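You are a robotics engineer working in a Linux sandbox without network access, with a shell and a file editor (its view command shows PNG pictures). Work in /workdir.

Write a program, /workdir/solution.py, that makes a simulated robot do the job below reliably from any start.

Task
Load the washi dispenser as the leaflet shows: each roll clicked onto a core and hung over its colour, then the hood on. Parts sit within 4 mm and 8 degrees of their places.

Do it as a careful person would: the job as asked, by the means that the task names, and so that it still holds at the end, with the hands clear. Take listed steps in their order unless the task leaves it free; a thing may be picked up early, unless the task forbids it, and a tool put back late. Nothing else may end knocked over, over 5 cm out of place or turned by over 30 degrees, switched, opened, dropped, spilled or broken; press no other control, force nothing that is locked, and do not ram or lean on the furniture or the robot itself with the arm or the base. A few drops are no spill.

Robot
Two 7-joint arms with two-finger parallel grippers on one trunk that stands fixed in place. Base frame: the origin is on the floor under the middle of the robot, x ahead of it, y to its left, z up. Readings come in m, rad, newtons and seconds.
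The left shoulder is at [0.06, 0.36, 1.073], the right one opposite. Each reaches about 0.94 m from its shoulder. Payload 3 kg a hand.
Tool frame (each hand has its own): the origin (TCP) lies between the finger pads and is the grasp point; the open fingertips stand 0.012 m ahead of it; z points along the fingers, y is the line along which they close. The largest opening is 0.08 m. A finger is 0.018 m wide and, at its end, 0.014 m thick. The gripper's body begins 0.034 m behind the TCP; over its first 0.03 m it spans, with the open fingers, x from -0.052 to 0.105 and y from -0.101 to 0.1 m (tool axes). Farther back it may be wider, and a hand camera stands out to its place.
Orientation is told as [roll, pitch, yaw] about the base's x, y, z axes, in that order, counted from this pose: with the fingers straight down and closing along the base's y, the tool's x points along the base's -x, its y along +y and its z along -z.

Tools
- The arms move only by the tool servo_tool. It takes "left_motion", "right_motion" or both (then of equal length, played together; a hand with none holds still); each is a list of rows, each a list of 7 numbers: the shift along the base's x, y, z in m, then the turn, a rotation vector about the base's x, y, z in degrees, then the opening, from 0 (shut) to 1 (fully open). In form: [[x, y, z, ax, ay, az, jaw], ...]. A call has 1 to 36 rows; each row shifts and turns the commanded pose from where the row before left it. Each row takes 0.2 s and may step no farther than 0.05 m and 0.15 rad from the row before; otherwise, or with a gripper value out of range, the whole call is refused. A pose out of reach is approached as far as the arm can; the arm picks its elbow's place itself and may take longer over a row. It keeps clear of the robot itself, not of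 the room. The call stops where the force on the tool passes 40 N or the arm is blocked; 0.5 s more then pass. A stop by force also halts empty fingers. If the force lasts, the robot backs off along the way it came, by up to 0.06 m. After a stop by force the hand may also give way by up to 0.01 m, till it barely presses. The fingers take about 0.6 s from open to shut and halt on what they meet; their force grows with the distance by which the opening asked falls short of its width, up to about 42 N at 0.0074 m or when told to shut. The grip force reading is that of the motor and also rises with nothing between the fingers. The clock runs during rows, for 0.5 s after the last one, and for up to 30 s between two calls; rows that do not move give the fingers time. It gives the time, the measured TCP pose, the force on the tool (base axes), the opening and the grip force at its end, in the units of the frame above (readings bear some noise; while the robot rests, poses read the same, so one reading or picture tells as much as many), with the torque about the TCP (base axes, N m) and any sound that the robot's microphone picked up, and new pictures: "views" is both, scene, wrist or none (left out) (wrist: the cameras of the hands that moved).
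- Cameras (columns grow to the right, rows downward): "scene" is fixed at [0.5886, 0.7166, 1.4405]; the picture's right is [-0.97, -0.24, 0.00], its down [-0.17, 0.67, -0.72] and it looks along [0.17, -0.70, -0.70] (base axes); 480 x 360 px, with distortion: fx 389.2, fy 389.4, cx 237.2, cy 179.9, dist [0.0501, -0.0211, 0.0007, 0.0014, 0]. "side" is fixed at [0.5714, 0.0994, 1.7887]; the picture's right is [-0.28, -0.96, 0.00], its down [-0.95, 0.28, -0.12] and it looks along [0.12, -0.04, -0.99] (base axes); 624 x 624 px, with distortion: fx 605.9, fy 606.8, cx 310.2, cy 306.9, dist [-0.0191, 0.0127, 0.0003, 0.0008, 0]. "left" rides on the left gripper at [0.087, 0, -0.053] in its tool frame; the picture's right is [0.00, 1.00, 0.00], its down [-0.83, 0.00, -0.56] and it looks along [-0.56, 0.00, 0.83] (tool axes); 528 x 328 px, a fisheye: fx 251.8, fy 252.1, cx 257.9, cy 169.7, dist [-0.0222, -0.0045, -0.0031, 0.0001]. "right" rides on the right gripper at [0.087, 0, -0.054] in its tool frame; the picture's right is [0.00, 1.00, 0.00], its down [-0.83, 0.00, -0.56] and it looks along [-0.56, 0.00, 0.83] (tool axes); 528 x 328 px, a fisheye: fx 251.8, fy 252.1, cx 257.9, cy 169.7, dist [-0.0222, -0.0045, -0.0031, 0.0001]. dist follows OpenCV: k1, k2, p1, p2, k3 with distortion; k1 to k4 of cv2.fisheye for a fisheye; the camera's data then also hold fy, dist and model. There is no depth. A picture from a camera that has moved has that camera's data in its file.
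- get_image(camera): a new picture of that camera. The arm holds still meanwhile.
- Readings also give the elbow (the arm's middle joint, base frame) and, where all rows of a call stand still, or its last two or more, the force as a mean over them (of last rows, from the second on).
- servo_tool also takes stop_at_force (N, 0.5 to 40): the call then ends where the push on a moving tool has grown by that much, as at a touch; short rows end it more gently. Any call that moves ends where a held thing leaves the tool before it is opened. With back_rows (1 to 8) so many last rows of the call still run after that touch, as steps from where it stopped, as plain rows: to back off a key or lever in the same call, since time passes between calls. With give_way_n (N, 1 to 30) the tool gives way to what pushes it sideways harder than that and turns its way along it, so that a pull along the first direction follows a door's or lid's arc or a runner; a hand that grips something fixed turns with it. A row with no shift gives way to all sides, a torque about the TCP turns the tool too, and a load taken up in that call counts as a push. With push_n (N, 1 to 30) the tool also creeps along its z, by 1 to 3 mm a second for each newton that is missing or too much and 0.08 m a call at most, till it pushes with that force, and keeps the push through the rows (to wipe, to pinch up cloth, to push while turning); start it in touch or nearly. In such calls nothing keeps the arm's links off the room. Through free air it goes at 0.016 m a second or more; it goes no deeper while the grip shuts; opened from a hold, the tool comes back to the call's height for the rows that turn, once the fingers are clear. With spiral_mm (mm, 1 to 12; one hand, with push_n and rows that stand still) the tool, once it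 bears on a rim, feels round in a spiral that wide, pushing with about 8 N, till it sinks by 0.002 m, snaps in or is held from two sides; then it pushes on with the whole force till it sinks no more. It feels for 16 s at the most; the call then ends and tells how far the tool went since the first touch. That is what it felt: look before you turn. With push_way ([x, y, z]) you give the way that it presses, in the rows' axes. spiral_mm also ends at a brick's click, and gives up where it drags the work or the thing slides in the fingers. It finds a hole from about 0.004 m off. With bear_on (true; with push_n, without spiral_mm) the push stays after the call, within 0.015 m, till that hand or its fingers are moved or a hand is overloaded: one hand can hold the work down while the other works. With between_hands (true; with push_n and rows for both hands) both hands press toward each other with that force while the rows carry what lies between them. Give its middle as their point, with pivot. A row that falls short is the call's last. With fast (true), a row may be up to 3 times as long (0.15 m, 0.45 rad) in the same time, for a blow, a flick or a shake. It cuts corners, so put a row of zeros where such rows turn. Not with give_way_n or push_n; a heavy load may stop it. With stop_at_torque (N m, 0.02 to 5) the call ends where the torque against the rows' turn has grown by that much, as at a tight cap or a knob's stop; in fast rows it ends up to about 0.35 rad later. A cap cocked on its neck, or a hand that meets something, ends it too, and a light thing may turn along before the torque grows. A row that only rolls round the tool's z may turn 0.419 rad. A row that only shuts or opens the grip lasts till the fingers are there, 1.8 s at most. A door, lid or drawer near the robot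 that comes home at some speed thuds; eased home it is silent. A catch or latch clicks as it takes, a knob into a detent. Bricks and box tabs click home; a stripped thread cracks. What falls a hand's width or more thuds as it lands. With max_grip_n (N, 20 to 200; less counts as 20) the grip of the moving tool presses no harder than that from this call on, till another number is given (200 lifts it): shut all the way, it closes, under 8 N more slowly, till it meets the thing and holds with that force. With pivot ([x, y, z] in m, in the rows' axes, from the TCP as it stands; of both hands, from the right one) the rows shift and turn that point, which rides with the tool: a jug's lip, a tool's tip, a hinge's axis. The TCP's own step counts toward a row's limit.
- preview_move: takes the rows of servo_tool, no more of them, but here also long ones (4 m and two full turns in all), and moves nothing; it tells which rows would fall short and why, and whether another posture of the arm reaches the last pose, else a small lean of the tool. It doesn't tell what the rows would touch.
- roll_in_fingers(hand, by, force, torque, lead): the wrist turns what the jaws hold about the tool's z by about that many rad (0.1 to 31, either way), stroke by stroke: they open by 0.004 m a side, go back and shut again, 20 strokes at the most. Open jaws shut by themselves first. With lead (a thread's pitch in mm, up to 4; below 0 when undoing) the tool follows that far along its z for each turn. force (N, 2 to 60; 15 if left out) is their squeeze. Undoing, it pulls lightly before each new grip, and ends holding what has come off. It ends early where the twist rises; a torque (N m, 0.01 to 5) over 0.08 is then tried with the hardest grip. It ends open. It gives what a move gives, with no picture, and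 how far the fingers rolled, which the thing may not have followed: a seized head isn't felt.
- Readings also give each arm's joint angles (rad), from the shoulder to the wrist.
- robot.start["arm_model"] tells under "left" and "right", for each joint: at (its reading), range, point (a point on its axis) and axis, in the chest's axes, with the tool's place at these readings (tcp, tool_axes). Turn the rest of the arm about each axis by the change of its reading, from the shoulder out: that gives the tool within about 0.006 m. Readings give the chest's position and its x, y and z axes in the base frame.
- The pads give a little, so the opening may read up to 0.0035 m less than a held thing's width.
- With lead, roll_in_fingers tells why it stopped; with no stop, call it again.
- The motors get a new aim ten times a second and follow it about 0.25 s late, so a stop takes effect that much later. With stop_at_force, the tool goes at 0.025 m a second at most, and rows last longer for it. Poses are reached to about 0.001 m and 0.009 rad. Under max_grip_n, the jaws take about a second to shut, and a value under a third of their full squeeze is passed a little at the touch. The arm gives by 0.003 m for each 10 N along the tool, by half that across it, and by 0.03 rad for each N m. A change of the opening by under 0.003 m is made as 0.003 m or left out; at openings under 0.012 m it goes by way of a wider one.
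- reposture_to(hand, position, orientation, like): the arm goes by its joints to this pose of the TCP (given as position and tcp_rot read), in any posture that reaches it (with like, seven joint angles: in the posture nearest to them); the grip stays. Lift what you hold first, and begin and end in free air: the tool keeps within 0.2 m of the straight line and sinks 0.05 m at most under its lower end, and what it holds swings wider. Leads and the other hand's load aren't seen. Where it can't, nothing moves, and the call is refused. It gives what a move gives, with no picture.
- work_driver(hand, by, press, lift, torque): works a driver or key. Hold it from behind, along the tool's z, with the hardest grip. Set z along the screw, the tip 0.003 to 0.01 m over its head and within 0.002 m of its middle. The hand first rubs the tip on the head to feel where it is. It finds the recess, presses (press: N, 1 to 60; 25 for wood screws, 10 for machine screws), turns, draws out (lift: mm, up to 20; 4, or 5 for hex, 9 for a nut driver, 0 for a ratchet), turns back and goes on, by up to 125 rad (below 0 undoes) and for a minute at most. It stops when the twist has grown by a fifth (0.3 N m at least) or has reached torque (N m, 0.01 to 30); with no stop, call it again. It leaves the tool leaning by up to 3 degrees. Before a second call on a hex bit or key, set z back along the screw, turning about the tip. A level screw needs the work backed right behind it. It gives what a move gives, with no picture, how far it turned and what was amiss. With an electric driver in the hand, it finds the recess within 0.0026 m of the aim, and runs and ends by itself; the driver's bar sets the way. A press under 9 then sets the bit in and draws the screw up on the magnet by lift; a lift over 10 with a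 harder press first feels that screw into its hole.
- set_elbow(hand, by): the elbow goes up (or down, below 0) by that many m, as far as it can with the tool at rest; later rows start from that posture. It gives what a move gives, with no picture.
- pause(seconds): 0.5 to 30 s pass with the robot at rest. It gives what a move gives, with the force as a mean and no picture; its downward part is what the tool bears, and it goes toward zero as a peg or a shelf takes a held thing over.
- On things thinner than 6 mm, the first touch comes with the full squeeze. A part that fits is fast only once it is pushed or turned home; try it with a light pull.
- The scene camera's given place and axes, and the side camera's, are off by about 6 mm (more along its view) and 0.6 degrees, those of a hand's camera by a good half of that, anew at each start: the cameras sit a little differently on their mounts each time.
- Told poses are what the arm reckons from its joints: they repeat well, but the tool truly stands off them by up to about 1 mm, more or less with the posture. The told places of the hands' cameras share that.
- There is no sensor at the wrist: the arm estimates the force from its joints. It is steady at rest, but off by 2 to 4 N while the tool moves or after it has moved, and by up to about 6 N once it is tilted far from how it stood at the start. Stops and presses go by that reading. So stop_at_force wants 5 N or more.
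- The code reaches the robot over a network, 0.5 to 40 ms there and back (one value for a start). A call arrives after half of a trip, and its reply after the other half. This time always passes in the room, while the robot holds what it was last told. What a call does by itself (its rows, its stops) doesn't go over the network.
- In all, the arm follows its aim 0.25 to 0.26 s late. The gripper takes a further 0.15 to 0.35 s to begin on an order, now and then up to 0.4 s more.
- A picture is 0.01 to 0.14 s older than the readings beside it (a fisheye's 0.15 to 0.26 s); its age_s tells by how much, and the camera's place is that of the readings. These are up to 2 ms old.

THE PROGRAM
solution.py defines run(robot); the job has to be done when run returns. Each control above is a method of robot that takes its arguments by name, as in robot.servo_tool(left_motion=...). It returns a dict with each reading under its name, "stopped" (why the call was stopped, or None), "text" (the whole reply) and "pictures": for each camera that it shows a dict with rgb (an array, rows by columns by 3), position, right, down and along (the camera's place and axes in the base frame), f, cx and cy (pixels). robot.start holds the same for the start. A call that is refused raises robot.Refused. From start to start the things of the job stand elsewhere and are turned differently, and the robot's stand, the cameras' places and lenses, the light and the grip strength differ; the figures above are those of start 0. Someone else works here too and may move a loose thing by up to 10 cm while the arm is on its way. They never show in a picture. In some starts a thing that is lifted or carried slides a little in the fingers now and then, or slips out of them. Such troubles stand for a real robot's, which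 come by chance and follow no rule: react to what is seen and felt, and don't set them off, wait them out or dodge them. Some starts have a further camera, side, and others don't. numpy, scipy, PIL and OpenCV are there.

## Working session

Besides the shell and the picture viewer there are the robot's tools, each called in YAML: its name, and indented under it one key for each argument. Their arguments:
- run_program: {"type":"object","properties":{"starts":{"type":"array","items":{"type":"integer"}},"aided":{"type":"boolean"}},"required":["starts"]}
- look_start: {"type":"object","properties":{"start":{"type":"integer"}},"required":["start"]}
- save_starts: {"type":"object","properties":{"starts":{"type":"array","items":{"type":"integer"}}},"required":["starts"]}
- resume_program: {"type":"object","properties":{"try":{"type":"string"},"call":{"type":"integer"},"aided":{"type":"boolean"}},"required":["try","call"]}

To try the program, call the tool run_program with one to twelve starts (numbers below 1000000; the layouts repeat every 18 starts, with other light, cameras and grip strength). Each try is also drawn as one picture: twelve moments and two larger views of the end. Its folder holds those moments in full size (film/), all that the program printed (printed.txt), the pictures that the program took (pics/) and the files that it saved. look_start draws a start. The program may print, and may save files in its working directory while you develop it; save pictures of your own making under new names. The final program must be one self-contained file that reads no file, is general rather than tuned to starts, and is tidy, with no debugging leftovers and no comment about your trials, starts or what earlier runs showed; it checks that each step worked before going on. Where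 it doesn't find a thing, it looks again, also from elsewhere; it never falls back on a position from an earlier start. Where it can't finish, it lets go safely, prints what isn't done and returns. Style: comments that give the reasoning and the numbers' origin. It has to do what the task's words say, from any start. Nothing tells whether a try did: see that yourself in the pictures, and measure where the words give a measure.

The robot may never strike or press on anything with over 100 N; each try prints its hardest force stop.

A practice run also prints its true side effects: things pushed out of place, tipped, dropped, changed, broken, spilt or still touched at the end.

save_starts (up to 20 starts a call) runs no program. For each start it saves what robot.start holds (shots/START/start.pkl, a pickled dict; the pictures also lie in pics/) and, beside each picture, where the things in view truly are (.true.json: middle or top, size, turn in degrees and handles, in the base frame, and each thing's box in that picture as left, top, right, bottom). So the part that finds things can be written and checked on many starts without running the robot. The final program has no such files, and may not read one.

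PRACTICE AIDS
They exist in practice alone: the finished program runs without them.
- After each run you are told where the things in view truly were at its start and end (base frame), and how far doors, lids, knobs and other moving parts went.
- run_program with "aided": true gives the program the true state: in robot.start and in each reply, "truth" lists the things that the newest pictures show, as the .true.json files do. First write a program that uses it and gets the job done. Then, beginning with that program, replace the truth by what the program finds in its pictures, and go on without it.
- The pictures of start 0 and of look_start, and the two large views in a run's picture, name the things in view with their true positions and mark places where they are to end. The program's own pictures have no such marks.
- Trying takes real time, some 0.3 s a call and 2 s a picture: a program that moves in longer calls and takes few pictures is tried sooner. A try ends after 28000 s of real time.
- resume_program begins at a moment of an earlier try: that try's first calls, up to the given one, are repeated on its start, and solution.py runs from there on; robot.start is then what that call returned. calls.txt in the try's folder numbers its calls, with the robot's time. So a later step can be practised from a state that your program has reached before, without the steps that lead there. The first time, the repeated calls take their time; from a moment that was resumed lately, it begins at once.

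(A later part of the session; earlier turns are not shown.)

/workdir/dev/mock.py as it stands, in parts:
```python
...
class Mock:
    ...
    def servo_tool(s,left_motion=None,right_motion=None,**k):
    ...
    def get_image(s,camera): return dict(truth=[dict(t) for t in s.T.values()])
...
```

```bash
cd /workdir && cat src/e_job.py dev/eyes_true.py dev/log.py
```

```text
# ---------------------------------------------------------------------------------------------------------------------
# The job
# ---------------------------------------------------------------------------------------------------------------------
# Angles between the fingers and a thing's axis, and what each costs. A lean buys reach but leaves less pad on the rim.
FROM_ABOVE = {0: 0, -12: 0.6, 12: 0.6, -24: 1.6, 24: 1.6, -33: 3}
ACROSS = {side * (90 + lean): cost for side in (-1, 1) for lean, cost in ((0, 0), (-10, 1), (10, 1), (-20, 3), (20, 3))}
HALF_WAY = {-45: 0, -38: 1, 45: 1.5, 54: 1.5, -54: 1.5, -135: 1, -126: 1.5, 135: 1, 126: 1.5, -90: 3, 90: 3}
CARRY_STEP = 30 * MM        # 0.15 m/s with something in the hand


def aligned(frame, position, axis):
    """The frame moved to the position and tipped, by the least turn, so that its z is the axis."""
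    hinge = np.cross(frame[:3, 2], axis)
    frame = spin(hinge / (np.linalg.norm(hinge) + 1e-12), angle(frame[:3, 2], axis)) @ frame
    frame[:3, 3] = position
    return frame


class Job:
    def __init__(self, robot):
        self.robot = robot
        self.arms = [Arm(robot, "left"), Arm(robot, "right")]
        self.scene = Scene()
        self.eyes = Eyes(robot, self.arms, self.scene)
        self.planner = Planner(self.arms, self.scene)

    def do(self):
        self.survey()
        for roll in self.scene.rolls:
            self.load(roll)
        self.cover()

    # -- getting about --------------------------------------------------------------------------------------------

    def travel(self, arm, goal, q_goal, onward=()):
        """Brings the empty hand to the goal, in a posture from which it can go on through the stops `onward`."""
        self.park(self.planner.other(arm))
        stops = self.planner.free_way(arm, goal, q_goal, onward)
        if stops is None:
            # A move by the joints may sink 0.05 m, so both its ends lie that much over the tallest thing.
            height = self.scene.board[2, 3] + 0.19
            start, end = (raised(pose, max(0, height - pose[2, 3])) for pose in (arm.aim, goal))
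            arm.move(start)
            arm.reposture(end, arm.chain.follow(q_goal, way(goal, [end]))[0][-1])
            stops = [goal]
        return arm.move(*stops)

    def park(self, arm):
        if distance(arm.aim, PARKED[arm.side]) > 0.02:
            arm.move(raised(arm.aim, max(0, self.scene.board[2, 3] + 0.19 - arm.aim[2, 3])))
            arm.reposture(PARKED[arm.side], self.planner.parked[arm])

    def look(self, arm, point, yaw=0, lean=0, reach=0.2):
        """A view of the point from the given side; None if the arm has no pose for it."""
        cost, tool, q = self.planner.viewpoint(arm, point, yaw, lean, reach)
        if np.isfinite(cost) and self.travel(arm, tool, q):
            return self.eyes.view(arm)

    def survey(self):
        overview = []
        for arm, y in zip(self.arms, (0.2, -0.2)):
            arm.jaws(FULL_OPENING)
            arm.move(shift((0.5, y, 1.12)) @ spin(Y, 15) @ DOWN)
        overview = [self.eyes.view(arm) for arm in self.arms]
        self.eyes.find_board(overview)
        views = []
        for arm, side, places in zip(self.arms, (1, -1), ((0.26, 0.04), (-0.38, -0.17))):
            for y in places:
                views.append(self.look(arm, apply(self.scene.board, np.array([[0.02, y, 0]]))[0], 0, 8, 0.3))
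            for yaw, lean in ((30, 0), (-20, -20), (-80, 0)):
                views.append(self.look(arm, self.scene.board[:3, 3], side * yaw, lean, 0.215))
        self.eyes.find_all([view for view in views if view])

    # -- the steps that every move of a thing shares --------------------------------------------------------------

    def pick(self, thing, plan):
        """Takes the thing after a last look. Returns False, with the hand empty and clear, if that failed."""
        arm = plan.arm
        hover = raised(plan.take, HOVER)
        q_hover = arm.chain.follow(plan.q, way(plan.take, [hover]))[0][-1]
        arm.opening = thing.opening
        if not self.travel(arm, hover, q_hover, [plan.take] + plan.stops()):
            return False
        planned = thing.pose
        if not self.eyes.confirm(thing, self.eyes.view(arm)):
            thing.pose = None
            return False
        if distance(planned, thing.pose) > 6 * MM or angle(planned[:3, 2], thing.pose[:3, 2]) > 8:
            return False
        take = aligned(planned, thing.pose[:3, 3], thing.pose[:3, 2]) @ plan.grip
        if arm.move(raised(take, 25 * MM)) and not arm.feel(take, 12):
            arm.jaws(0)
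            if abs(arm.width - thing.width) < 5 * MM:
                plan.grip = np.linalg.inv(thing.pose) @ arm.pose
                return True
            arm.jaws(thing.opening)
        arm.move(hover)
        return False

    def carry(self, thing, plan):
        """Brings the held thing over its place and sees how it sits. Returns the view and its pose in the tool frame."""
        arm = plan.arm
        arm.move(*plan.stops()[:2], raised(plan.put, thing.hover), step=CARRY_STEP)
        view = self.eyes.view(arm)
        held = self.eyes.in_hand(thing, view, np.linalg.inv(plan.grip))
        return view, held

    @staticmethod
    def tool_for(plan, held, target):
        """The tool pose that puts a roll, as it sits in the hand, on the target."""
        return aligned(plan.put @ held, target[:3, 3], target[:3, 2]) @ np.linalg.inv(held)

    def release(self, thing, arm, pose):
        arm.jaws(thing.opening)
        thing.pose = pose
        arm.move(raised(arm.aim, HOVER))

    # -- the rolls ------------------------------------------------------------------------------------------------

    def load(self, roll):
        for _ in range(12):
            if roll.hung:
                return
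            if not roll.cored:
                self.give_core(roll)
            elif not self.hang(roll):
                self.stand(roll)
        raise Unfinished(f"the {roll.name} is not hung")

    def give_core(self, roll):
        """Clicks the roll onto a core, or first hands it over to the arm that reaches the cores."""
        cores = self.scene.cores
        costs = []
        for i, core in enumerate(cores):
            self.scene.cores = cores[:i] + cores[i + 1:]
            costs.append(self.planner.ease(roll, [core], HALF_WAY)[0])
        index = int(np.argmin(costs))
        core = cores[index]
        self.scene.cores = cores[:index] + cores[index + 1:]
        plan = self.planner.plan(roll, FROM_ABOVE, [(0, core)])
        pressers = [arm for arm in self.arms if self.planner.ease(roll, [core], {0: 0}, [arm])[0] < 3]
        self.scene.cores = cores
        if plan is None or plan.cost > 6:
            spots = [(cost, shift(spot + ROLL_HALF * Z)) for cost, spot in
                     self.scene.free_spots(roll, roll.pose[:3, 3], 45 * MM)]
            relay = self.planner.plan(roll, FROM_ABOVE, spots,
                                      lambda frames: 2 * self.planner.ease(roll, frames, {0: 0}, pressers))
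            if relay:
                return self.set_down(roll, relay)
        if plan is None:
            raise Unfinished(f"the {roll.name} is out of reach")
        self.press(roll, plan, index)

    def press(self, roll, plan, index):
        arm = plan.arm
        if not self.pick(roll, plan):
            return
        view, held = self.carry(roll, plan)
        core = self.eyes.core(view, self.scene.cores[index])
        seat = self.tool_for(plan, held, core)
        arm.move(raised(seat, 22 * MM))
        arm.feel(raised(seat, -4 * MM), 8)
        heard = arm.text
        arm.feel(raised(seat, -17 * MM), 28)
        heard += arm.text
        arm.play(way(arm.aim, [seat]))
        roll.cored = True
        del self.scene.cores[index]
        self.release(roll, arm, core)

    def set_down(self, roll, plan):
        arm = plan.arm
        if not self.pick(roll, plan):
            return
        view, held = self.carry(roll, plan)
        put = self.tool_for(plan, held, plan.target)
        arm.move(raised(put, 8 * MM))
        arm.feel(raised(put, -4 * MM), 5)
        self.release(roll, arm, plan.target)

    def stand(self, roll):
        bay = self.scene.bay(roll)
        targets = [(cost + abs(yaw) / 45, shift(spot + ROLL_R * Z - bay[:3, 3]) @ shift(bay[:3, 3]) @ spin(Z, yaw)
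                    @ shift(-bay[:3, 3]) @ bay)
                   for cost, spot in self.scene.free_spots(roll, bay[:3, 3], 40 * MM) for yaw in range(-135, 181, 45)]
        plan = self.planner.plan(roll, HALF_WAY, targets, lambda frames: self.planner.ease(roll, frames, ACROSS))
        if plan is None:
            raise Unfinished(f"the {roll.name} cannot be stood up")
        self.set_down(roll, plan)

    def hang(self, roll):
        plan = self.planner.plan(roll, ACROSS, [(0, self.scene.bay(roll))])
        if plan is None:
            return False
        arm = plan.arm
        if not self.pick(roll, plan):
            return True
        view, held = self.carry(roll, plan)
        bay = self.scene.bay(roll)
        put = self.tool_for(plan, held, bay)
        arm.move(raised(put, 36 * MM))
        arm.feel(raised(put, -3 * MM), 5)
        self.release(roll, arm, bay)
        roll.hung = True
        self.eyes.confirm(roll, self.eyes.view(arm))
        return True

    # -- the hood -------------------------------------------------------------------------------------------------

    def cover(self):
        hood = self.scene.hood
        for _ in range(4):
            plan = self.planner.plan(hood, FROM_ABOVE, [(0, self.scene.hood_seat())])
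            if plan is None:
                raise Unfinished("the hood is out of reach")
            arm = plan.arm
            for yaw in (-35, 35):
                self.look(arm, hood.pose[:3, 3] - 0.04 * Z, yaw, 0, 0.2)
            if not self.pick(hood, plan):
                continue
            view, held = self.carry(hood, plan)
            seat = self.scene.hood_seat()
            seat = min((seat, seat @ spin(Z, 180)), key=lambda each: angle(each[:3, 1], (plan.put @ held)[:3, 1]))
            put = seat @ np.linalg.inv(held)
            arm.move(raised(put, hood.hover))
            self.eyes.view(arm)
            arm.feel(raised(put, 15 * MM), 6)
            self.eyes.view(arm)
            arm.feel(raised(put, -3 * MM), 6)
            self.release(hood, arm, seat)
            self.eyes.view(arm)
            for yaw in (-35, 35):
                self.look(arm, hood.pose[:3, 3] - 0.04 * Z, yaw, 0, 0.2)
            self.park(arm)
            return


def run(robot):
    job = Job(robot)
    try:
        job.do()
    except Unfinished as reason:
        print("Not done:", reason)
import pickle, time
NOMINAL=np.eye(4); NOMINAL[:3,:3]=np.array([[0,1,0],[-0.8268,0,-0.5625],[-0.5625,0,0.8268]]).T; NOMINAL[:3,3]=(0.0867,0,-0.0534)
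class Eyes:
    def __init__(s,robot,arms,scene):
        s.robot,s.arms,s.scene=robot,arms,scene; s.n=0; s.known={}; s.cores=[]
        for a in arms: a.mount=NOMINAL
        s.note(robot.start['truth'])
    def note(s,truth):
        for t in truth:
            if t['name']=='tape core':
                if abs(t['centre'][2]-0.79)<0.0015 and not any(np.linalg.norm(np.subtract(c,t['centre']))<0.01 for c in s.cores): s.cores.append(t['centre']); print('core',t['centre'])
                continue
            o=s.known.get(t['name'])
            if o and np.linalg.norm(np.subtract(o['centre'],t['centre']))>0.0025: print('   truth',t['name'],o['centre'],'->',t['centre'],t['yaw'],t['tilt'])
            s.known[t['name']]=t
    def view(s,arm):
        import inspect
        o=s.robot.get_image(camera=arm.side); s.n+=1
        tag='_'.join(f.function for f in inspect.stack()[1:4] if f.function not in('do','load','run','<listcomp>'))
        cur=[r for r in s.scene.rolls if not r.hung]
        print('view',s.n,tag,arm.side,arm.pose[:3,3].round(4),'w',arm.width)
        if o.get('pictures'): pickle.dump(dict(pic=o['pictures'][arm.side],cam=arm.side,tool=arm.pose,width=arm.width,truth=o.get('truth'),tag=tag,colour=cur[0].colour if cur else 'hood',
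           rolls={r.colour:(r.pose,r.cored,r.hung) for r in s.scene.rolls}),open(f'v{s.n:03d}.pkl','wb'))
        s.note(o['truth']); s.seen={t['name'] for t in o['truth']}
        return s.n
    def find_board(s,views):
        c=s.known['loading board']['centre']; s.scene.board=shift((c[0],c[1],0.749))
    def true_pose(s,thing,guess=None):
        if thing.name=='hood':
            t=s.known['dust hood']; R=spin(Z,t['yaw']-90)
            if t['tilt']>2 and guess is None: R=R@spin(Y,t['tilt']*np.sign(R[0,0])*np.sign(t['centre'][0]-s.scene.board[0,3]))
            return shift(t['centre'])@R@shift((0,0,0.033))
        t=s.known[thing.colour+' washi roll']
        if guess is not None: return aligned(guess,t['centre'],guess[:3,2])
        return upright(t['centre'],0 if t['centre'][0]>s.scene.board[0,3] else 180,t['tilt'])
    def find_all(s,views):
        t=s.known['washi dispenser']; s.scene.dispenser=shift((*t['centre'][:2],0.749))@spin(Z,t['yaw']+90)
        s.scene.posts=[shift(c) for c in s.cores]; s.scene.cores=list(s.scene.posts)
        for r in s.scene.rolls+[s.scene.hood]: r.pose=s.true_pose(r)
    def confirm(s,thing,view):
        thing.pose=s.true_pose(thing,None if thing.name=='hood' else thing.pose)
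        t=s.known['washi dispenser']; s.scene.dispenser=shift((*t['centre'][:2],0.749))@spin(Z,t['yaw']+90)
        for r in s.scene.rolls:
            if r is not thing and not r.cored: r.pose=s.true_pose(r)
        if thing.name!='hood': s.scene.hood.pose=s.true_pose(s.scene.hood)
        return True
    def in_hand(s,thing,view,guess):
        arm=[a for a in s.arms if a.opening==0][0]
        p=s.true_pose(thing,arm.pose@guess)
        if distance(p,arm.pose@guess)>0.02: raise Unfinished('slipped '+thing.name)
        print('   in hand, off by',((p-arm.pose@guess)[:3,3]*1000).round(1))
        return np.linalg.inv(arm.pose)@p
    def core(s,view,core): return core
# ---- development logging
def _wrap():
    import time
    t0=time.time()
    play=Arm.play
    def logged(self,poses,**k):
        aim=poses[-1]; r=play(self,poses,**k)
        x=[l for l in self.text.split('\n') if l and not l.startswith(('left_','right_','chest','time','stops so far'))]
        err=(self.pose-aim)[:3,3]*1000
        if x or k or np.abs(err).max()>2 or len(poses)==1: print('     play',self.side,len(poses),k or '','aim',aim[:3,3].round(4),'err',err.round(1),'F',self.force,'w',self.width,[l[:90] for l in x] or '')
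        return r
    Arm.play=logged
    rep=Arm.reposture
    def rep2(self,goal,like):
        rep(self,goal,like); print('     reposture',self.side,goal[:3,3].round(3),'dq',np.abs(self.q-like).max().round(2),self.stopped or '')
    Arm.reposture=rep2
    plan=Planner.plan
    def plan2(self,thing,leans,targets,then=None):
        import inspect
        t=time.process_time(); p=plan(self,thing,leans,targets,then)
        f=lambda T:'(%.3f %.3f %.3f yaw %.0f th %.0f sl %.0f)'%(*T[:3,3],np.degrees(np.arctan2(-T[0,1],T[1,1])),np.degrees(np.arcsin(T[2,0])),np.degrees(np.arcsin(T[2,1])))
        print('PLAN',inspect.stack()[1].function,thing.name,'%.1fs'%(time.process_time()-t),'none' if p is None else f'{p.arm.side} cost {p.cost:.1f} {f(p.take)} -> {f(p.put)} h {p.height:.3f}')
        return p
    Planner.plan=plan2
_wrap()
```

```bash
cd /workdir && ls runs/006_start5 | head -100; grep -n "washi dispenser" v/p*.txt | head -20
```

```text
calls.txt
film
film.png
pics
printed.txt
solution.py
v001.pkl
v002.pkl
v003.pkl
v004.pkl
v005.pkl
v006.pkl
v007.pkl
v008.pkl
v009.pkl
v010.pkl
v011.pkl
v012.pkl
v013.pkl
v014.pkl
v015.pkl
v016.pkl
v017.pkl
v018.pkl
v019.pkl
v020.pkl
v021.pkl
v022.pkl
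v023.pkl
v024.pkl
v025.pkl
v026.pkl
v027.pkl
v028.pkl
v029.pkl
v030.pkl
v031.pkl
v032.pkl
v033.pkl
v034.pkl
v035.pkl
v036.pkl
v037.pkl
v038.pkl
v039.pkl
v040.pkl
v041.pkl
v042.pkl
v043.pkl
v044.pkl
v045.pkl
v046.pkl
v047.pkl
v048.pkl
v049.pkl
v050.pkl
v051.pkl
v052.pkl
v053.pkl
v054.pkl
v055.pkl
v056.pkl
v057.pkl
v058.pkl
v059.pkl
v060.pkl
v061.pkl
v062.pkl
v063.pkl
v/p0.txt:106:   truth washi dispenser [0.74, 0.075, 0.772] -> [0.734, 0.076, 0.772] -87.0 0
v/p1.txt:204:   truth washi dispenser [0.59, 0.025, 0.772] -> [0.586, 0.025, 0.772] -89.0 0
v/p5.txt:265:   truth washi dispenser [0.44, -0.025, 0.772] -> [0.431, -0.026, 0.772] -93.0 0
v/p5.txt:379:   truth washi dispenser [0.431, -0.026, 0.772] -> [0.425, -0.026, 0.772] -96.0 0
```

```bash
cd /workdir && cat dev/mont.py dev/cam.py dev/zoom.py dev/base2.py dev/mock.py; cat shots/0/pics/000_left.true.json | head -80
```

```text
import sys,pickle,cv2,numpy as np
out=sys.argv[1]; sc=float(sys.argv[2]); cols=int(sys.argv[3]); ims=[]
for f in sys.argv[4:]:
    crop=None
    if ':' in f: f,c=f.split(':'); crop=list(map(int,c.split(',')))
    im=pickle.load(open(f,'rb'))['pic']['rgb'][...,::-1] if f.endswith('pkl') else cv2.imread(f)
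    if crop: im=im[crop[1]:crop[3],crop[0]:crop[2]]
    im=cv2.resize(np.ascontiguousarray(im),None,fx=sc,fy=sc,interpolation=cv2.INTER_CUBIC if sc>1 else cv2.INTER_AREA)
    cv2.putText(im,f.split('/')[-1][:-4],(4,14),0,0.5,(255,0,255),1)
    ims.append(im)
H=max(i.shape[0] for i in ims); W=max(i.shape[1] for i in ims)
ims=[np.pad(i,((0,H-i.shape[0]),(0,W-i.shape[1]),(0,0))) for i in ims]
while len(ims)%cols: ims.append(ims[0]*0)
cv2.imwrite(out,np.vstack([np.hstack(ims[i:i+cols]) for i in range(0,len(ims),cols)]))
import numpy as np,cv2,pickle
from scipy.spatial.transform import Rotation as Rot
R0=np.diag([-1.,1.,-1.])
def load(f): return pickle.load(open(f,'rb'))
def axes(p):
    M=np.array([p['right'],p['down'],p['along']],float); u,_,v=np.linalg.svd(M); return u@v
def K(p): return np.array([[p['f'],0,p['cx']],[0,p['fy'],p['cy']],[0,0,1.]])
def proj(p,X,pos=None,M=None):
    X=np.atleast_2d(X); M=axes(p) if M is None else M; pos=p['position'] if pos is None else pos
    c=(X-pos)@M.T; d=p['dist']
    if p['model']=='fisheye':
        r=np.hypot(c[:,0],c[:,1])+1e-12; t=np.arctan2(r,c[:,2]); t2=t*t
        s=t*(1+t2*(d[0]+t2*(d[1]+t2*(d[2]+t2*d[3]))))/r; x,y=c[:,0]*s,c[:,1]*s
    else:
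        a,b=c[:,0]/c[:,2],c[:,1]/c[:,2]; r2=a*a+b*b; k=1+r2*(d[0]+r2*(d[1]+r2*d[4]))
        x=a*k+2*d[2]*a*b+d[3]*(r2+2*a*a); y=b*k+d[2]*(r2+2*b*b)+2*d[3]*a*b
    return np.stack([p['f']*x+p['cx'],p['fy']*y+p['cy']],1)
def rays(p,uv,M=None):
    uv=np.atleast_2d(uv).astype(float).reshape(-1,1,2); M=axes(p) if M is None else M
    n=(cv2.fisheye.undistortPoints(uv,K(p),np.array(p['dist'])) if p['model']=='fisheye' else cv2.undistortPoints(uv,K(p),np.array(p['dist']))).reshape(-1,2)
    r=np.c_[n,np.ones(len(n))]@M; return r/np.linalg.norm(r,axis=1,keepdims=True)
def pose(l,h): return np.array(l[h+'_position']),Rot.from_euler('xyz',l[h+'_tcp_rot']).as_matrix()@R0
import sys,pickle,cv2,numpy as np
def zoom(f,x0,y0,x1,y1,sc,g=10):
    im=pickle.load(open(f,'rb'))['pic']['rgb'][...,::-1] if f.endswith('pkl') else cv2.imread(f)
    im=cv2.resize(np.ascontiguousarray(im[y0:y1,x0:x1]),None,fx=sc,fy=sc,interpolation=cv2.INTER_CUBIC)
    for x in range(-(-x0//g)*g,x1,g):
        c=int((x-x0+.5)*sc); cv2.line(im,(c,0),(c,8),(255,0,255)); cv2.putText(im,str(x),(c-10,20),0,0.35,(255,0,255))
        for y in range(-(-y0//g)*g,y1,g): cv2.circle(im,(c,int((y-y0+.5)*sc)),1,(255,0,255),-1)
    for y in range(-(-y0//g)*g,y1,g):
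        c=int((y-y0+.5)*sc); cv2.putText(im,str(y),(2,c+3),0,0.35,(255,0,255))
    return im
if __name__=='__main__':
    cv2.imwrite(sys.argv[1],zoom(sys.argv[2],*map(int,sys.argv[3:8])))
import numpy as np, cv2, pickle
from scipy.spatial.transform import Rotation as Rot
R0=np.diag([-1.,1.,-1.])
def rv(v): return Rot.from_rotvec(v).as_matrix()
def Rz(d): return rv([0,0,np.radians(d)])
def Ry(d): return rv([0,np.radians(d),0])
def Rx(d): return rv([np.radians(d),0,0])
def T(yaw,th=0): return Rz(yaw)@Ry(th)@R0
class B:
    def __init__(s,robot):
        s.r=robot; s.last=dict(robot.start); s.jaw={h:min(1,robot.start[h+'_grip_width']/0.08) for h in('left','right')}
        s.cmd={h:s.pose(h) for h in s.jaw}; s.v=True
    def pose(s,h):
        return np.array(s.last[h+'_position']),Rot.from_euler('xyz',s.last[h+'_tcp_rot']).as_matrix()@R0
    def upd(s,o):
        s.last.update(o); return o
    def rep(s,h,tag,o):
        q,Q=s.pose(h); p,R=s.cmd[h]
        x=[l for l in o['text'].split('\n') if not l.startswith(('left_','right_','chest','time','left joints','right joints'))]
        if s.v or x: print(tag,h,np.round(p,4),'err',np.round((q-p)*1000,1),np.degrees(Rot.from_matrix(Q@R.T).as_rotvec()).round(2),'F',o[h+'_ft_force'],'T',o[h+'_ft_torque'],'w',o[h+'_grip_width'],'q',np.round(o[h+'_joint angles'],2),x or '')
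    def go(s,h,p,R=None,jaw=None,step=0.04,ang=0.13,still=0,**k):
        p0,Rc=s.cmd[h]; p=np.array(p,float)
        if R is None: R=Rc
        if jaw is not None: s.jaw[h]=jaw
        d=p-p0; w=Rot.from_matrix(R@Rc.T).as_rotvec()
        n=max(1,int(np.ceil(max(np.linalg.norm(d)/step,np.linalg.norm(w)/ang))))
        rows=[[*map(float,d/n),*map(float,np.degrees(w/n)),float(s.jaw[h])]]*n+[[0,0,0,0,0,0,float(s.jaw[h])]]*still
        for i in range(0,len(rows),36):
            o=s.upd(s.r.servo_tool(**{h+'_motion':rows[i:i+36]},**k))
            if o['stopped']: break
        s.cmd[h]=(p,R)
        s.rep(h,'go',o)
        if o['stopped']:
            t=np.clip((s.pose(h)[0]-p0)@d/(d@d+1e-12),0,1); s.cmd[h]=(p0+t*d,rv(w*t)@Rc)
        return o
    def grip(s,h,jaw,**k):
        s.jaw[h]=jaw
        o=s.upd(s.r.servo_tool(**{h+'_motion':[[0,0,0,0,0,0,float(jaw)]]},**k)); s.rep(h,'grip',o); return o
    def pause(s,h,t=0.5):
        o=s.upd(s.r.pause(seconds=t)); s.rep(h,'pause',o)
    def pic(s,c,name):
        o=s.r.get_image(camera=c); p=o['pictures'][c]
        pickle.dump(dict(pic=p,cam=c,last={k:v for k,v in s.last.items() if k not in('pictures','truth','arm_model')},truth=o.get('truth')),open(f'{name}.pkl','wb'))
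        s.truth=o.get('truth')
        return p
    def thing(s,name,truth=None):
        return [t for t in (truth or s.truth) if t['name'].startswith(name)]
import sys,pickle,json,numpy as np,time,io,contextlib
src=''.join(open(f).read() for f in ('src/a_head.py','src/b_arm.py','src/c0_things.py','src/d_plan.py','dev/eyes_true.py','src/e_job.py','dev/log.py'))
open('v/mocksol.py','w').write(src); sys.path.insert(0,'v')
import mocksol as S
from scipy.spatial.transform import Rotation as Rot
class Mock:
    class Refused(Exception): pass
    def __init__(s,n):
        s.start=pickle.load(open(f'shots/{n}/start.pkl','rb')); T={}
        for c in('scene','side','left','right'):
            for t in json.load(open(f'shots/{n}/pics/000_{c}.true.json'))['things']: T[t['name']+(str(t['centre']) if t['name']=='tape core' else '')]=t
        b=T['loading board']['centre']; T={k:v for k,v in T.items() if 'core' not in k}
        for dx in(-.05,.04):
            for dy in(.165,.243,.321): T[f'c{dx}{dy}']=dict(name='tape core',centre=[b[0]+dx,b[1]+dy,0.79],yaw=90,tilt=0)
        s.T=T; s.start['truth']=list(T.values()); s.ch={h:S.Chain(s.start,h) for h in('left','right')}
        s.q={h:np.array(s.start[h+'_joint angles']) for h in s.ch}; s.cmd={h:s.ch[h].forward(s.q[h][None])[0][0] for h in s.ch}; s.w={h:.08 for h in s.ch}; s.held=None
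        s.start.update(s.reply()); s.rows=0; s.calls=0
    def reply(s):
        o=dict(stopped=None,text='')
        for h in s.ch:
            p=s.cmd[h]; o[h+'_position']=p[:3,3].tolist(); o[h+'_tcp_rot']=Rot.from_matrix(p[:3,:3]@S.DOWN[:3,:3]).as_euler('xyz'); o[h+'_joint angles']=s.q[h]; o[h+'_grip_width']=s.w[h]; o[h+'_ft_force']=[0,0,0]
        return o
    def servo_tool(s,left_motion=None,right_motion=None,**k):
        h='left' if left_motion else 'right'; rows=np.array(left_motion or right_motion); path=[]; s.rows+=len(rows); s.calls+=1
        assert len(rows)<=36 and np.linalg.norm(rows[:,:3],axis=1).max()<=0.05 and np.linalg.norm(rows[:,3:6],axis=1).max()<=8.59
        for r in rows:
            p=s.cmd[h].copy(); p[:3,3]+=r[:3]; p[:3,:3]=Rot.from_rotvec(np.radians(r[3:6])).as_matrix()@p[:3,:3]; s.cmd[h]=p; path.append(p)
        Q,m=s.ch[h].follow(s.q[h],np.array(path)); s.q[h]=Q[-1]
        if m<0.02: print('!!! margin',h,m,Q[-1].round(2))
        if rows[-1,6]==0 and s.held is None:
            t=min((t for t in s.T.values() if 'roll' in t['name'] or 'hood' in t['name']),key=lambda t:np.linalg.norm(np.subtract(t['centre'],s.cmd[h][:3,3])[:2]))
            s.held=(t,np.linalg.inv(s.cmd[h])@S.shift(t['centre'])@S.spin(S.Z,t['yaw']),h); s.w[h]=0.042 if 'roll' in t['name'] else 0.019
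        if rows[-1,6]>0:
            s.w[h]=rows[-1,6]*.08
            if s.held and s.held[2]==h: s.held=None
        if s.held:
            p=s.cmd[s.held[2]]@s.held[1]; s.held[0]['centre']=p[:3,3].round(4).tolist()
            if 'hood' in s.held[0]['name']: s.held[0]['yaw']=np.degrees(np.arctan2(p[1,0],p[0,0])); s.held[0]['tilt']=0
        return s.reply()
    def reposture_to(s,hand,position,orientation,like):
        p=S.shift(position); p[:3,:3]=Rot.from_euler('xyz',orientation).as_matrix()@S.DOWN[:3,:3]; s.calls+=1
        Q,m=s.ch[hand].follow(np.array(like),np.array([p,p,p]))
        if m<0.02: print('!!! reposture margin',m)
        path=s.q[hand]+np.linspace(0,1,20)[:,None]*(Q[-1]-s.q[hand]); T=s.ch[hand].forward(path)[0]
        sc=s.job.scene; g=S.clearance(S.apply(T,np.vstack([S.HAND,S.finger_points(.08)])),sc.room()+sc.blocks()).min()
        if g<0.015: print('!!! reposture gap',hand,round(g,3))
        s.q[hand]=Q[-1]; s.cmd[hand]=p
        return s.reply()
    def get_image(s,camera): return dict(truth=[dict(t) for t in s.T.values()])
if __name__=='__main__':
    verbose='-v' in sys.argv
    for n in [int(a) for a in sys.argv[1:] if a!='-v']:
        r=Mock(n); t=time.time(); buf=io.StringIO()
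        with contextlib.redirect_stdout(buf):
            job=S.Job(r); r.job=job
            try: job.do()
            except S.Unfinished as e: print('!!! NOT DONE',e)
        L=buf.getvalue().split('\n')
        print('== start',n,'%.0fs'%(time.time()-t),'calls',r.calls,'rows',r.rows,'views',job.eyes.n,'repostures',sum('reposture' in l for l in L))
        for l in L:
            if verbose and 'play' not in l or '!!!' in l or (l.startswith('PLAN') and 'none' not in l and (float(l.split('cost ')[1].split()[0])>7)): print(l)
{"time_s": 0.0, "things": [{"name": "tape core", "centre": [0.69, 0.24, 0.79], "size": [0.035, 0.035, 0.028], "yaw": 90.0, "tilt": 0, "foot_top_z": [0.776, 0.804], "box": [219, 208, 243, 231]}, {"name": "tape core", "centre": [0.69, 0.318, 0.79], "size": [0.035, 0.035, 0.028], "yaw": 90.0, "tilt": 0, "foot_top_z": [0.776, 0.804], "box": [271, 208, 295, 231]}, {"name": "tape core", "centre": [0.69, 0.396, 0.79], "size": [0.035, 0.035, 0.028], "yaw": 90.0, "tilt": 0, "foot_top_z": [0.776, 0.804], "box": [322, 207, 346, 230]}, {"name": "tape core", "centre": [0.78, 0.24, 0.79], "size": [0.035, 0.035, 0.028], "yaw": 90.0, "tilt": 0, "foot_top_z": [0.776, 0.804], "box": [224, 246, 245, 265]}, {"name": "tape core", "centre": [0.78, 0.318, 0.79], "size": [0.035, 0.035, 0.028], "yaw": 90.0, "tilt": 0, "foot_top_z": [0.776, 0.804], "box": [269, 246, 290, 266]}, {"name": "tape core", "centre": [0.78, 0.396, 0.79], "size": [0.035, 0.035, 0.028], "yaw": 90.0, "tilt": 0, "foot_top_z": [0.776, 0.804], "box": [313, 245, 334, 264]}, {"name": "dust hood", "centre": [0.878, 0.101, 0.788], "size": [0.205, 0.066, 0.079], "yaw": 58.0, "tilt": 0, "foot_top_z": [0.749, 0.828], "box": [134, 242, 224, 306]}, {"name": "red washi roll", "centre": [0.855, -0.088, 0.756], "size":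 [0.044, 0.044, 0.015], "yaw": 124.0, "tilt": 0, "foot_top_z": [0.749, 0.764], "box": [92, 242, 112, 261]}, {"name": "orange washi roll", "centre": [0.674, -0.352, 0.747], "size": [0.044, 0.044, 0.015], "yaw": -109.0, "tilt": 0, "foot_top_z": [0.74, 0.755], "box": [4, 175, 17, 194]}, {"name": "yellow washi roll", "centre": [0.776, -0.146, 0.756], "size": [0.044, 0.044, 0.015], "yaw": -117.0, "tilt": 0, "foot_top_z": [0.749, 0.764], "box": [61, 215, 80, 235]}, {"name": "green washi roll", "centre": [0.78, -0.246, 0.756], "size": [0.044, 0.044, 0.015], "yaw": 90.0, "tilt": 0, "foot_top_z": [0.749, 0.764], "box": [38, 213, 55, 232]}, {"name": "blue washi roll", "centre": [0.598, -0.209, 0.756], "size": [0.044, 0.044, 0.015], "yaw": -77.0, "tilt": 0, "foot_top_z": [0.749, 0.764], "box": [14, 148, 31, 171]}, {"name": "purple washi roll", "centre": [0.64, -0.013, 0.756], "size": [0.044, 0.044, 0.015], "yaw": 176.0, "tilt": 0, "foot_top_z": [0.749, 0.764], "box": [77, 165, 101, 190]}, {"name": "washi dispenser", "centre": [0.74, 0.075, 0.772], "size": [0.213, 0.074, 0.047], "yaw": -90.0, "tilt": 0, "foot_top_z": [0.749, 0.796], "box": [92, 202, 205, 248]}, {"name": "loading board", "centre": [0.74, 0.075, 0.76], "size": [0.72, 0.31, 0.041], "yaw": -90.0, "tilt": 0, "foot_top_z": [0.74, 0.781], "box": [8, 142, 366, 267]}]}
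```

```bash
cd /workdir && sed -n 92,110p v/p0.txt | cut -c1-260; echo; sed -n 190,206p v/p1.txt | cut -c1-260; echo; sed -n 250,268p v/p5.txt | cut -c1-260; echo; sed -n 364,381p v/p5.txt | cut -c1-260; grep -n "PLAN hang" v/p*.txt | grep -v none
```

```text
   truth red washi roll [0.64, 0.155, 0.82] -> [0.639, 0.156, 0.771] 135.0 90
     play left 4  aim [0.639 0.156 0.799] err [ 0.3  0.2 -0.3] F [0.1 0.8 0.9] w 0.0638 
     play left 1 {'stop_at_force': 12} aim [0.639 0.156 0.774] err [ 0.  -0.   0.5] F [-0.7  0.7  1.1] w 0.0638 
     play left 1  aim [0.639 0.156 0.774] err [ 0.  -0.   0.3] F [-0.2  0.6  1.2] w 0.0424 
     play left 15  aim [0.74   0.153  0.8374] err [ 0.4 -0.4  0.1] F [ 0.1  0.2 -0.4] w 0.0424 
view 20 carry_hang left [0.7404 0.1526 0.8375] w 0.0424
   truth red washi roll [0.639, 0.156, 0.771] -> [0.741, 0.152, 0.834] 180.0 90
   in hand, off by [ 0.6 -0.6 -0.2
     play left 3  aim [0.7394 0.1536 0.8259] err [ 0.2 -0.1 -0.1] F [0.3 1.3 0.6] w 0.0424 
     play left 2 {'stop_at_force': 5} aim [0.7394 0.1536 0.7869] err [ 0.  -0.3  2.6] F [0.6 0.7 0.9] w 0.0424 'stopped in row 2 (left hand): the force on the tool changed by as much as was asked; the c'
     play left 1  aim [0.7394 0.1533 0.7895] err [ 0.   0.  -0.1] F [0.3 0.6 0.3] w 0.0644 
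     play left 4  aim [0.7394 0.1533 0.8445] err [-0.2  0.1 -0.4] F [0.3 0.3 0.4] w 0.0644 
view 21 hang left [0.7392 0.1534 0.8441] w 0.0644
   truth red washi roll [0.741, 0.152, 0.834] -> [0.73, 0.154, 0.786] -177.0 90
   truth washi dispenser [0.74, 0.075, 0.772] -> [0.734, 0.076, 0.772] -87.0 0
PLAN give_core orange roll 0.2s none
PLAN give_core orange roll 0.8s right cost 3.5 (0.674 -0.352 0.754 yaw 30 th 0 sl 0) -> (0.660 -0.145 0.764 yaw 50 th 0 sl 0) h 0.812
     play left 6  aim [0.7393 0.1533 0.939 ] err [-0. -0. -0.] F [ 0.3  0.3 -0.1] w 0.0644 
     reposture left [0.36 0.34 1.1 ] dq 0.01 

     play left 1 {'stop_at_force': 12} aim [ 0.688 -0.075  0.774] err [0.2 0.  0.5] F [1.9 0.4 0.2] w 0.0644 
     play left 1  aim [ 0.688 -0.075  0.774] err [ 0.5 -0.5  0.5] F [0.6 0.4 0.6] w 0.0426 
     play left 14  aim [0.59   0.0406 0.8374] err [ 0.6 -0.6  0.6] F [ 1.5  2.4 -0.6] w 0.0423 
view 32 carry_hang left [0.5906 0.04   0.838 ] w 0.0423
   truth yellow washi roll [0.688, -0.075, 0.771] -> [0.59, 0.041, 0.834] 0.0 90
   in hand, off by [-0.1  0.5 -0.5
     play left 3  aim [0.5906 0.0396 0.8264] err [0.1 0.4 0.5] F [ 1.7 -0.2 -0.4] w 0.0423 
     play left 2 {'stop_at_force': 5} aim [0.5906 0.0396 0.7874] err [ 0.5 -0.6  3. ] F [1.2 1.  0.1] w 0.0423 'stopped in row 2 (left hand): the force on the tool changed by as much as was asked; the c'
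     play left 1  aim [0.5911 0.039  0.7904] err [-0.1  0.  -0.1] F [1.9 0.8 0.4] w 0.0644 
     play left 4  aim [0.5911 0.039  0.8454] err [-0.5  0.6 -0.6] F [1.  1.1 0.2] w 0.0644 
view 33 hang left [0.5906 0.0396 0.8448] w 0.0644
   truth red washi roll [0.59, 0.103, 0.786] -> [0.585, 0.104, 0.786] -179.0 90
   truth orange washi roll [0.59, 0.072, 0.786] -> [0.586, 0.071, 0.786] 1.0 90
   truth yellow washi roll [0.59, 0.041, 0.834] -> [0.586, 0.041, 0.786] 1.0 90
   truth washi dispenser [0.59, 0.025, 0.772] -> [0.586, 0.025, 0.772] -89.0 0
PLAN give_core green roll 0.3s right cost 3.1 (0.626 -0.297 0.766 yaw 10 th -24 sl 0) -> (0.537 0.343 0.800 yaw 50 th -24 sl 0) h 0.848
     play left 6  aim [0.591  0.0392 0.939 ] err [-0.4 -0.1 -0.2] F [1.9 0.6 0.7] w 0.0644 

     play right 1 {'stop_at_force': 12} aim [ 0.339 -0.045  0.774] err [ 0.4 -0.2  0.1] F [-0.3  0.4  0.1] w 0.0638 
     play right 1  aim [ 0.339 -0.045  0.774] err [ 0.4 -0.3  0.1] F [-0.5  0.   0.1] w 0.0426 
     play right 15  aim [ 0.4395 -0.0406  0.8374] err [-0.5  0.5  0. ] F [-0.6  1.2 -0.5] w 0.0423 
view 39 carry_hang right [ 0.439  -0.0401  0.8374] w 0.0423
   truth green washi roll [0.339, -0.045, 0.771] -> [0.441, -0.04, 0.827] -180.0 89
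   in hand, off by [ 1.9  0.2 -7.3
     play right 3  aim [ 0.4381 -0.0407  0.8328] err [-0.1  0.2 -0.3] F [0.4 1.6 0.2] w 0.0423 
     play right 2 {'stop_at_force': 5} aim [ 0.4381 -0.0407  0.7938] err [0.4 0.4 2.6] F [0.7 0.2 0.3] w 0.0423 'stopped in row 2 (right hand): the force on the tool changed by as much as was asked; the '
     play right 1  aim [ 0.4385 -0.0403  0.7964] err [-0.7 -0.1  0.2] F [0.1 0.7 0.5] w 0.0641 
     play right 4  aim [ 0.4385 -0.0403  0.8514] err [-1.  -0.2 -0.1] F [0.6 1.6 1.1] w 0.0641 
view 40 hang right [ 0.4375 -0.0405  0.8513] w 0.0641
   truth red washi roll [0.44, 0.053, 0.786] -> [0.435, 0.051, 0.786] 177.0 90
   truth orange washi roll [0.44, 0.022, 0.786] -> [0.434, 0.021, 0.786] -3.0 90
   truth yellow washi roll [0.44, -0.01, 0.786] -> [0.432, -0.011, 0.786] 177.0 90
   truth green washi roll [0.441, -0.04, 0.827] -> [0.43, -0.041, 0.786] 178.0 90
   truth washi dispenser [0.44, -0.025, 0.772] -> [0.431, -0.026, 0.772] -93.0 0
PLAN give_core blue roll 0.3s left cost 0.6 (0.345 -0.165 0.763 yaw -100 th 0 sl 0) -> (0.480 0.140 0.797 yaw -60 th 0 sl 0) h 0.846
     play right 5  aim [ 0.4382 -0.0404  0.939 ] err [-0.5 -0.3 -0.6] F [-0.2  0.8  1.3] w 0.0641 
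     reposture right [ 0.36 -0.34  1.1 ] dq 0.01 

     play left 1  aim [ 0.318 -0.124  0.774] err [-0.3 -0.5  0. ] F [ 0.9  0.3 -1. ] w 0.0426 
     play left 12  aim [ 0.4269 -0.1039  0.8374] err [-0.  -0.  -0.4] F [ 0.1 -0.3 -0.7] w 0.0426 
view 53 carry_hang left [ 0.4269 -0.1039  0.837 ] w 0.0426
   truth purple washi roll [0.318, -0.124, 0.771] -> [0.426, -0.104, 0.834] -3.0 90
   in hand, off by [-1.2 -0.6  0. 
     play left 3  aim [ 0.4278 -0.1038  0.8254] err [ 0.2  0.4 -0.4] F [ 1.1  0.1 -0.2] w 0.0426 
     play left 2 {'stop_at_force': 5} aim [ 0.4278 -0.1038  0.7864] err [-0.3 -0.4  2.6] F [ 1.  -0.9 -0.4] w 0.0426 'stopped in row 2 (left hand): the force on the tool changed by as much as was asked; the c'
     play left 1  aim [ 0.4275 -0.1042  0.789 ] err [-0.1  0.  -0.1] F [ 1.4 -0.7 -1. ] w 0.0635 
     play left 4  aim [ 0.4275 -0.1042  0.844 ] err [-0.4  0.1 -0.5] F [ 1.1 -0.5 -2.3] w 0.0635 
view 54 hang left [ 0.4271 -0.1041  0.8435] w 0.0635
   truth orange washi roll [0.434, 0.021, 0.786] -> [0.43, 0.021, 0.786] -6.0 90
   truth yellow washi roll [0.432, -0.011, 0.786] -> [0.427, -0.011, 0.786] 174.0 90
   truth green washi roll [0.43, -0.041, 0.786] -> [0.424, -0.042, 0.786] 175.0 90
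   truth blue washi roll [0.428, -0.073, 0.786] -> [0.42, -0.073, 0.786] -6.0 90
   truth purple washi roll [0.426, -0.104, 0.834] -> [0.417, -0.104, 0.786] -5.0 90
   truth washi dispenser [0.431, -0.026, 0.772] -> [0.425, -0.026, 0.772] -96.0 0
PLAN cover hood 0.3s left cost 0.7 (0.550 -0.025 0.823 yaw -60 th 0 sl 0) -> (0.425 -0.026 0.831 yaw -66 th 0 sl 0) h 0.895
     play left 15  aim [ 0.5289 -0.0102  0.893 ] err [ 0.4  0.  -0.5] F [ 0.9 -1.4 -2.7] w 0.0635 
v/p0.txt:89:PLAN hang red roll 0.1s left cost 0.7 (0.640 0.155 0.774 yaw -135 th 0 sl 0) -> (0.740 0.153 0.789 yaw -90 th 0 sl -0) h 0.837
v/p1.txt:73:PLAN hang red roll 0.1s right cost 0.5 (0.490 0.105 0.774 yaw 45 th 0 sl -0) -> (0.590 0.103 0.789 yaw 90 th 0 sl -0) h 0.837
v/p1.txt:126:PLAN hang orange roll 0.1s left cost 0.5 (0.690 -0.075 0.774 yaw -90 th 0 sl 0) -> (0.590 0.072 0.789 yaw -90 th 0 sl 0) h 0.837
v/p1.txt:181:PLAN hang yellow roll 0.1s left cost 0.5 (0.690 -0.075 0.774 yaw -90 th 0 sl 0) -> (0.590 0.041 0.789 yaw -90 th 0 sl 0) h 0.837
v/p2.txt:73:PLAN hang red roll 0.1s left cost 0.3 (0.540 -0.005 0.774 yaw -90 th 0 sl 0) -> (0.640 0.153 0.789 yaw -90 th 0 sl 0) h 0.837
v/p2.txt:122:PLAN hang orange roll 0.1s left cost 0.3 (0.540 -0.005 0.774 yaw -90 th 0 sl 0) -> (0.640 0.122 0.789 yaw -90 th 0 sl 0) h 0.837
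v/p2.txt:175:PLAN hang yellow roll 0.1s left cost 0.3 (0.540 -0.025 0.774 yaw -90 th 0 sl 0) -> (0.640 0.091 0.789 yaw -90 th 0 sl 0) h 0.837
v/p2.txt:238:PLAN hang green roll 0.1s left cost 0.3 (0.540 -0.005 0.774 yaw -90 th 0 sl 0) -> (0.640 0.059 0.789 yaw -90 th 0 sl 0) h 0.837
v/p2.txt:291:PLAN hang blue roll 0.1s left cost 0.3 (0.540 -0.025 0.774 yaw -90 th 0 sl 0) -> (0.640 0.028 0.789 yaw -90 th 0 sl 0) h 0.837
v/p2.txt:348:PLAN hang purple roll 0.1s left cost 0.3 (0.540 -0.025 0.774 yaw -90 th 0 sl 0) -> (0.640 -0.003 0.789 yaw -90 th 0 sl 0) h 0.837
v/p3.txt:73:PLAN hang red roll 0.1s left cost 0.5 (0.490 -0.125 0.774 yaw -90 th 0 sl 0) -> (0.590 0.053 0.789 yaw -90 th 0 sl 0) h 0.837
v/p4.txt:73:PLAN hang red roll 0.1s left cost 0.7 (0.640 0.155 0.774 yaw -135 th 0 sl 0) -> (0.740 0.153 0.789 yaw -90 th 0 sl -0) h 0.837
v/p4.txt:122:PLAN hang orange roll 0.1s left cost 0.3 (0.640 -0.005 0.774 yaw -90 th 0 sl 0) -> (0.740 0.122 0.789 yaw -90 th 0 sl 0) h 0.837
v/p4.txt:195:PLAN hang yellow roll 0.1s left cost 0.3 (0.640 -0.025 0.774 yaw -90 th 0 sl 0) -> (0.740 0.091 0.789 yaw -90 th 0 sl 0) h 0.837
v/p4.txt:268:PLAN hang green roll 0.1s left cost 0.4 (0.640 -0.005 0.774 yaw -90 th 0 sl 0) -> (0.740 0.059 0.789 yaw -90 th 0 sl 0) h 0.837
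v/p4.txt:343:PLAN hang blue roll 0.1s left cost 0.4 (0.640 -0.005 0.774 yaw -90 th 0 sl 0) -> (0.740 0.028 0.789 yaw -90 th 0 sl 0) h 0.837
v/p4.txt:416:PLAN hang purple roll 0.1s left cost 0.4 (0.640 -0.025 0.774 yaw -90 th 0 sl 0) -> (0.740 -0.003 0.789 yaw -90 th 0 sl 0) h 0.837
v/p5.txt:76:PLAN hang red roll 0.2s right cost 1.3 (0.320 0.155 0.774 yaw 45 th 0 sl -10) -> (0.440 0.053 0.789 yaw 90 th 0 sl 0) h 0.837
v/p5.txt:133:PLAN hang orange roll 0.1s left cost 0.4 (0.340 -0.005 0.774 yaw -135 th 0 sl 0) -> (0.440 0.022 0.789 yaw -90 th 0 sl -0) h 0.837
v/p5.txt:184:PLAN hang yellow roll 0.1s left cost 2.1 (0.420 -0.205 0.774 yaw -90 th 0 sl 0) -> (0.439 -0.009 0.789 yaw -90 th -0 sl 10) h 0.837
v/p5.txt:243:PLAN hang green roll 0.1s right cost 2.1 (0.340 -0.045 0.774 yaw 45 th 0 sl -0) -> (0.439 -0.041 0.789 yaw 90 th -0 sl -10) h 0.837
v/p5.txt:302:PLAN hang blue roll 0.1s left cost 0.3 (0.320 -0.125 0.774 yaw -93 th 0 sl 0) -> (0.429 -0.073 0.789 yaw -93 th 0 sl 0) h 0.837
v/p5.txt:358:PLAN hang purple roll 0.1s left cost 0.2 (0.320 -0.125 0.774 yaw -93 th 0 sl 0) -> (0.427 -0.104 0.789 yaw -93 th 0 sl 0) h 0.837
```

```bash
cd /workdir && sed -n 60,100p runs/006_start0/calls.txt | cut -c1-220
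```

```text
60 103.2 s get_image
61 104.4 s servo_tool
62 105.9 s servo_tool
63 107.6 s servo_tool
64 113.3 s servo_tool
65 113.4 s get_image
66 114.7 s servo_tool
67 115.9 s servo_tool
68 117.1 s servo_tool
69 118.4 s servo_tool
70 121.5 s servo_tool
71 121.6 s get_image
72 122.9 s servo_tool
73 124.5 s servo_tool
74 126.3 s servo_tool
75 130.0 s servo_tool
76 130.0 s get_image
77 131.2 s servo_tool
78 133.6 s servo_tool
79 134.5 s servo_tool
80 135.8 s servo_tool
81 135.9 s get_image
82 139.1 s servo_tool
83 142.2 s reposture_to
84 147.3 s servo_tool
85 147.4 s get_image
86 148.7 s servo_tool
87 150.3 s servo_tool
88 152.1 s servo_tool
89 155.1 s servo_tool
90 155.2 s get_image
```

```bash
cd /workdir && python3 dev/mont.py v/m.png 1.5 2 runs/006_start0/v020.pkl runs/006_start0/v021.pkl runs/006_start5/v053.pkl runs/006_start5/v054.pkl
```

```text
(no output)
```

View /workdir/v/m.png

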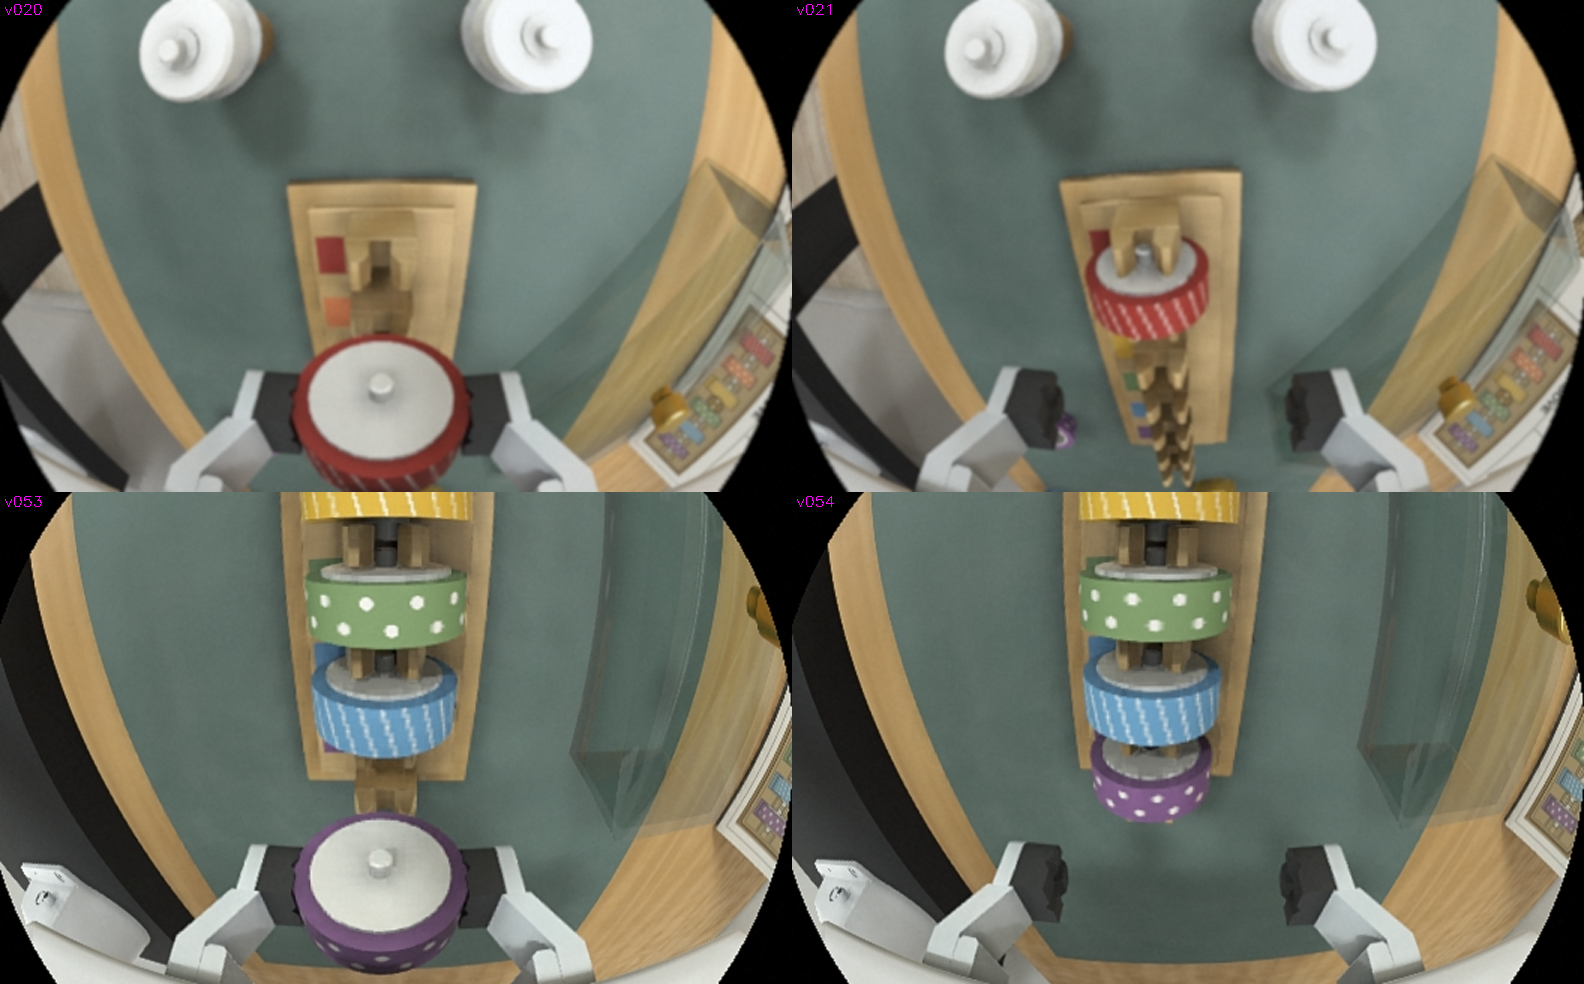

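```bash
cd /workdir && cp solution.py v/aided_skeleton.py && cat > solution.py <<'E'
import pickle
def run(robot):
    n=[0]
    def show(tag,o=None):
        p=robot.get_image(camera='left'); n[0]+=1
        pickle.dump(dict(pic=p['pictures']['left']),open(f'x{n[0]:02d}.pkl','wb'))
        print(tag,[(t['name'][:9],t['centre'],t['yaw'],t['tilt']) for t in p['truth'] if t['name'] in('washi dispenser','red washi roll')], o and (o['left_position'],o['left_ft_force'],o['left_grip_width'],o['left_gripper_force']))
    show('after feel',robot.start)
    o=robot.servo_tool(left_motion=[[0,0,0,0,0,0,0.8]]); show('open',o)
    o=robot.servo_tool(left_motion=[[0,0,0.01,0,0,0,0.8]]); show('up',o)
    o=robot.servo_tool(left_motion=[[0,0,0.01,0,0,0,0.8]]); show('up',o)
    o=robot.servo_tool(left_motion=[[0,0,0.03,0,0,0,0.8]]); show('up',o)
E
```

```text
(no output)
```

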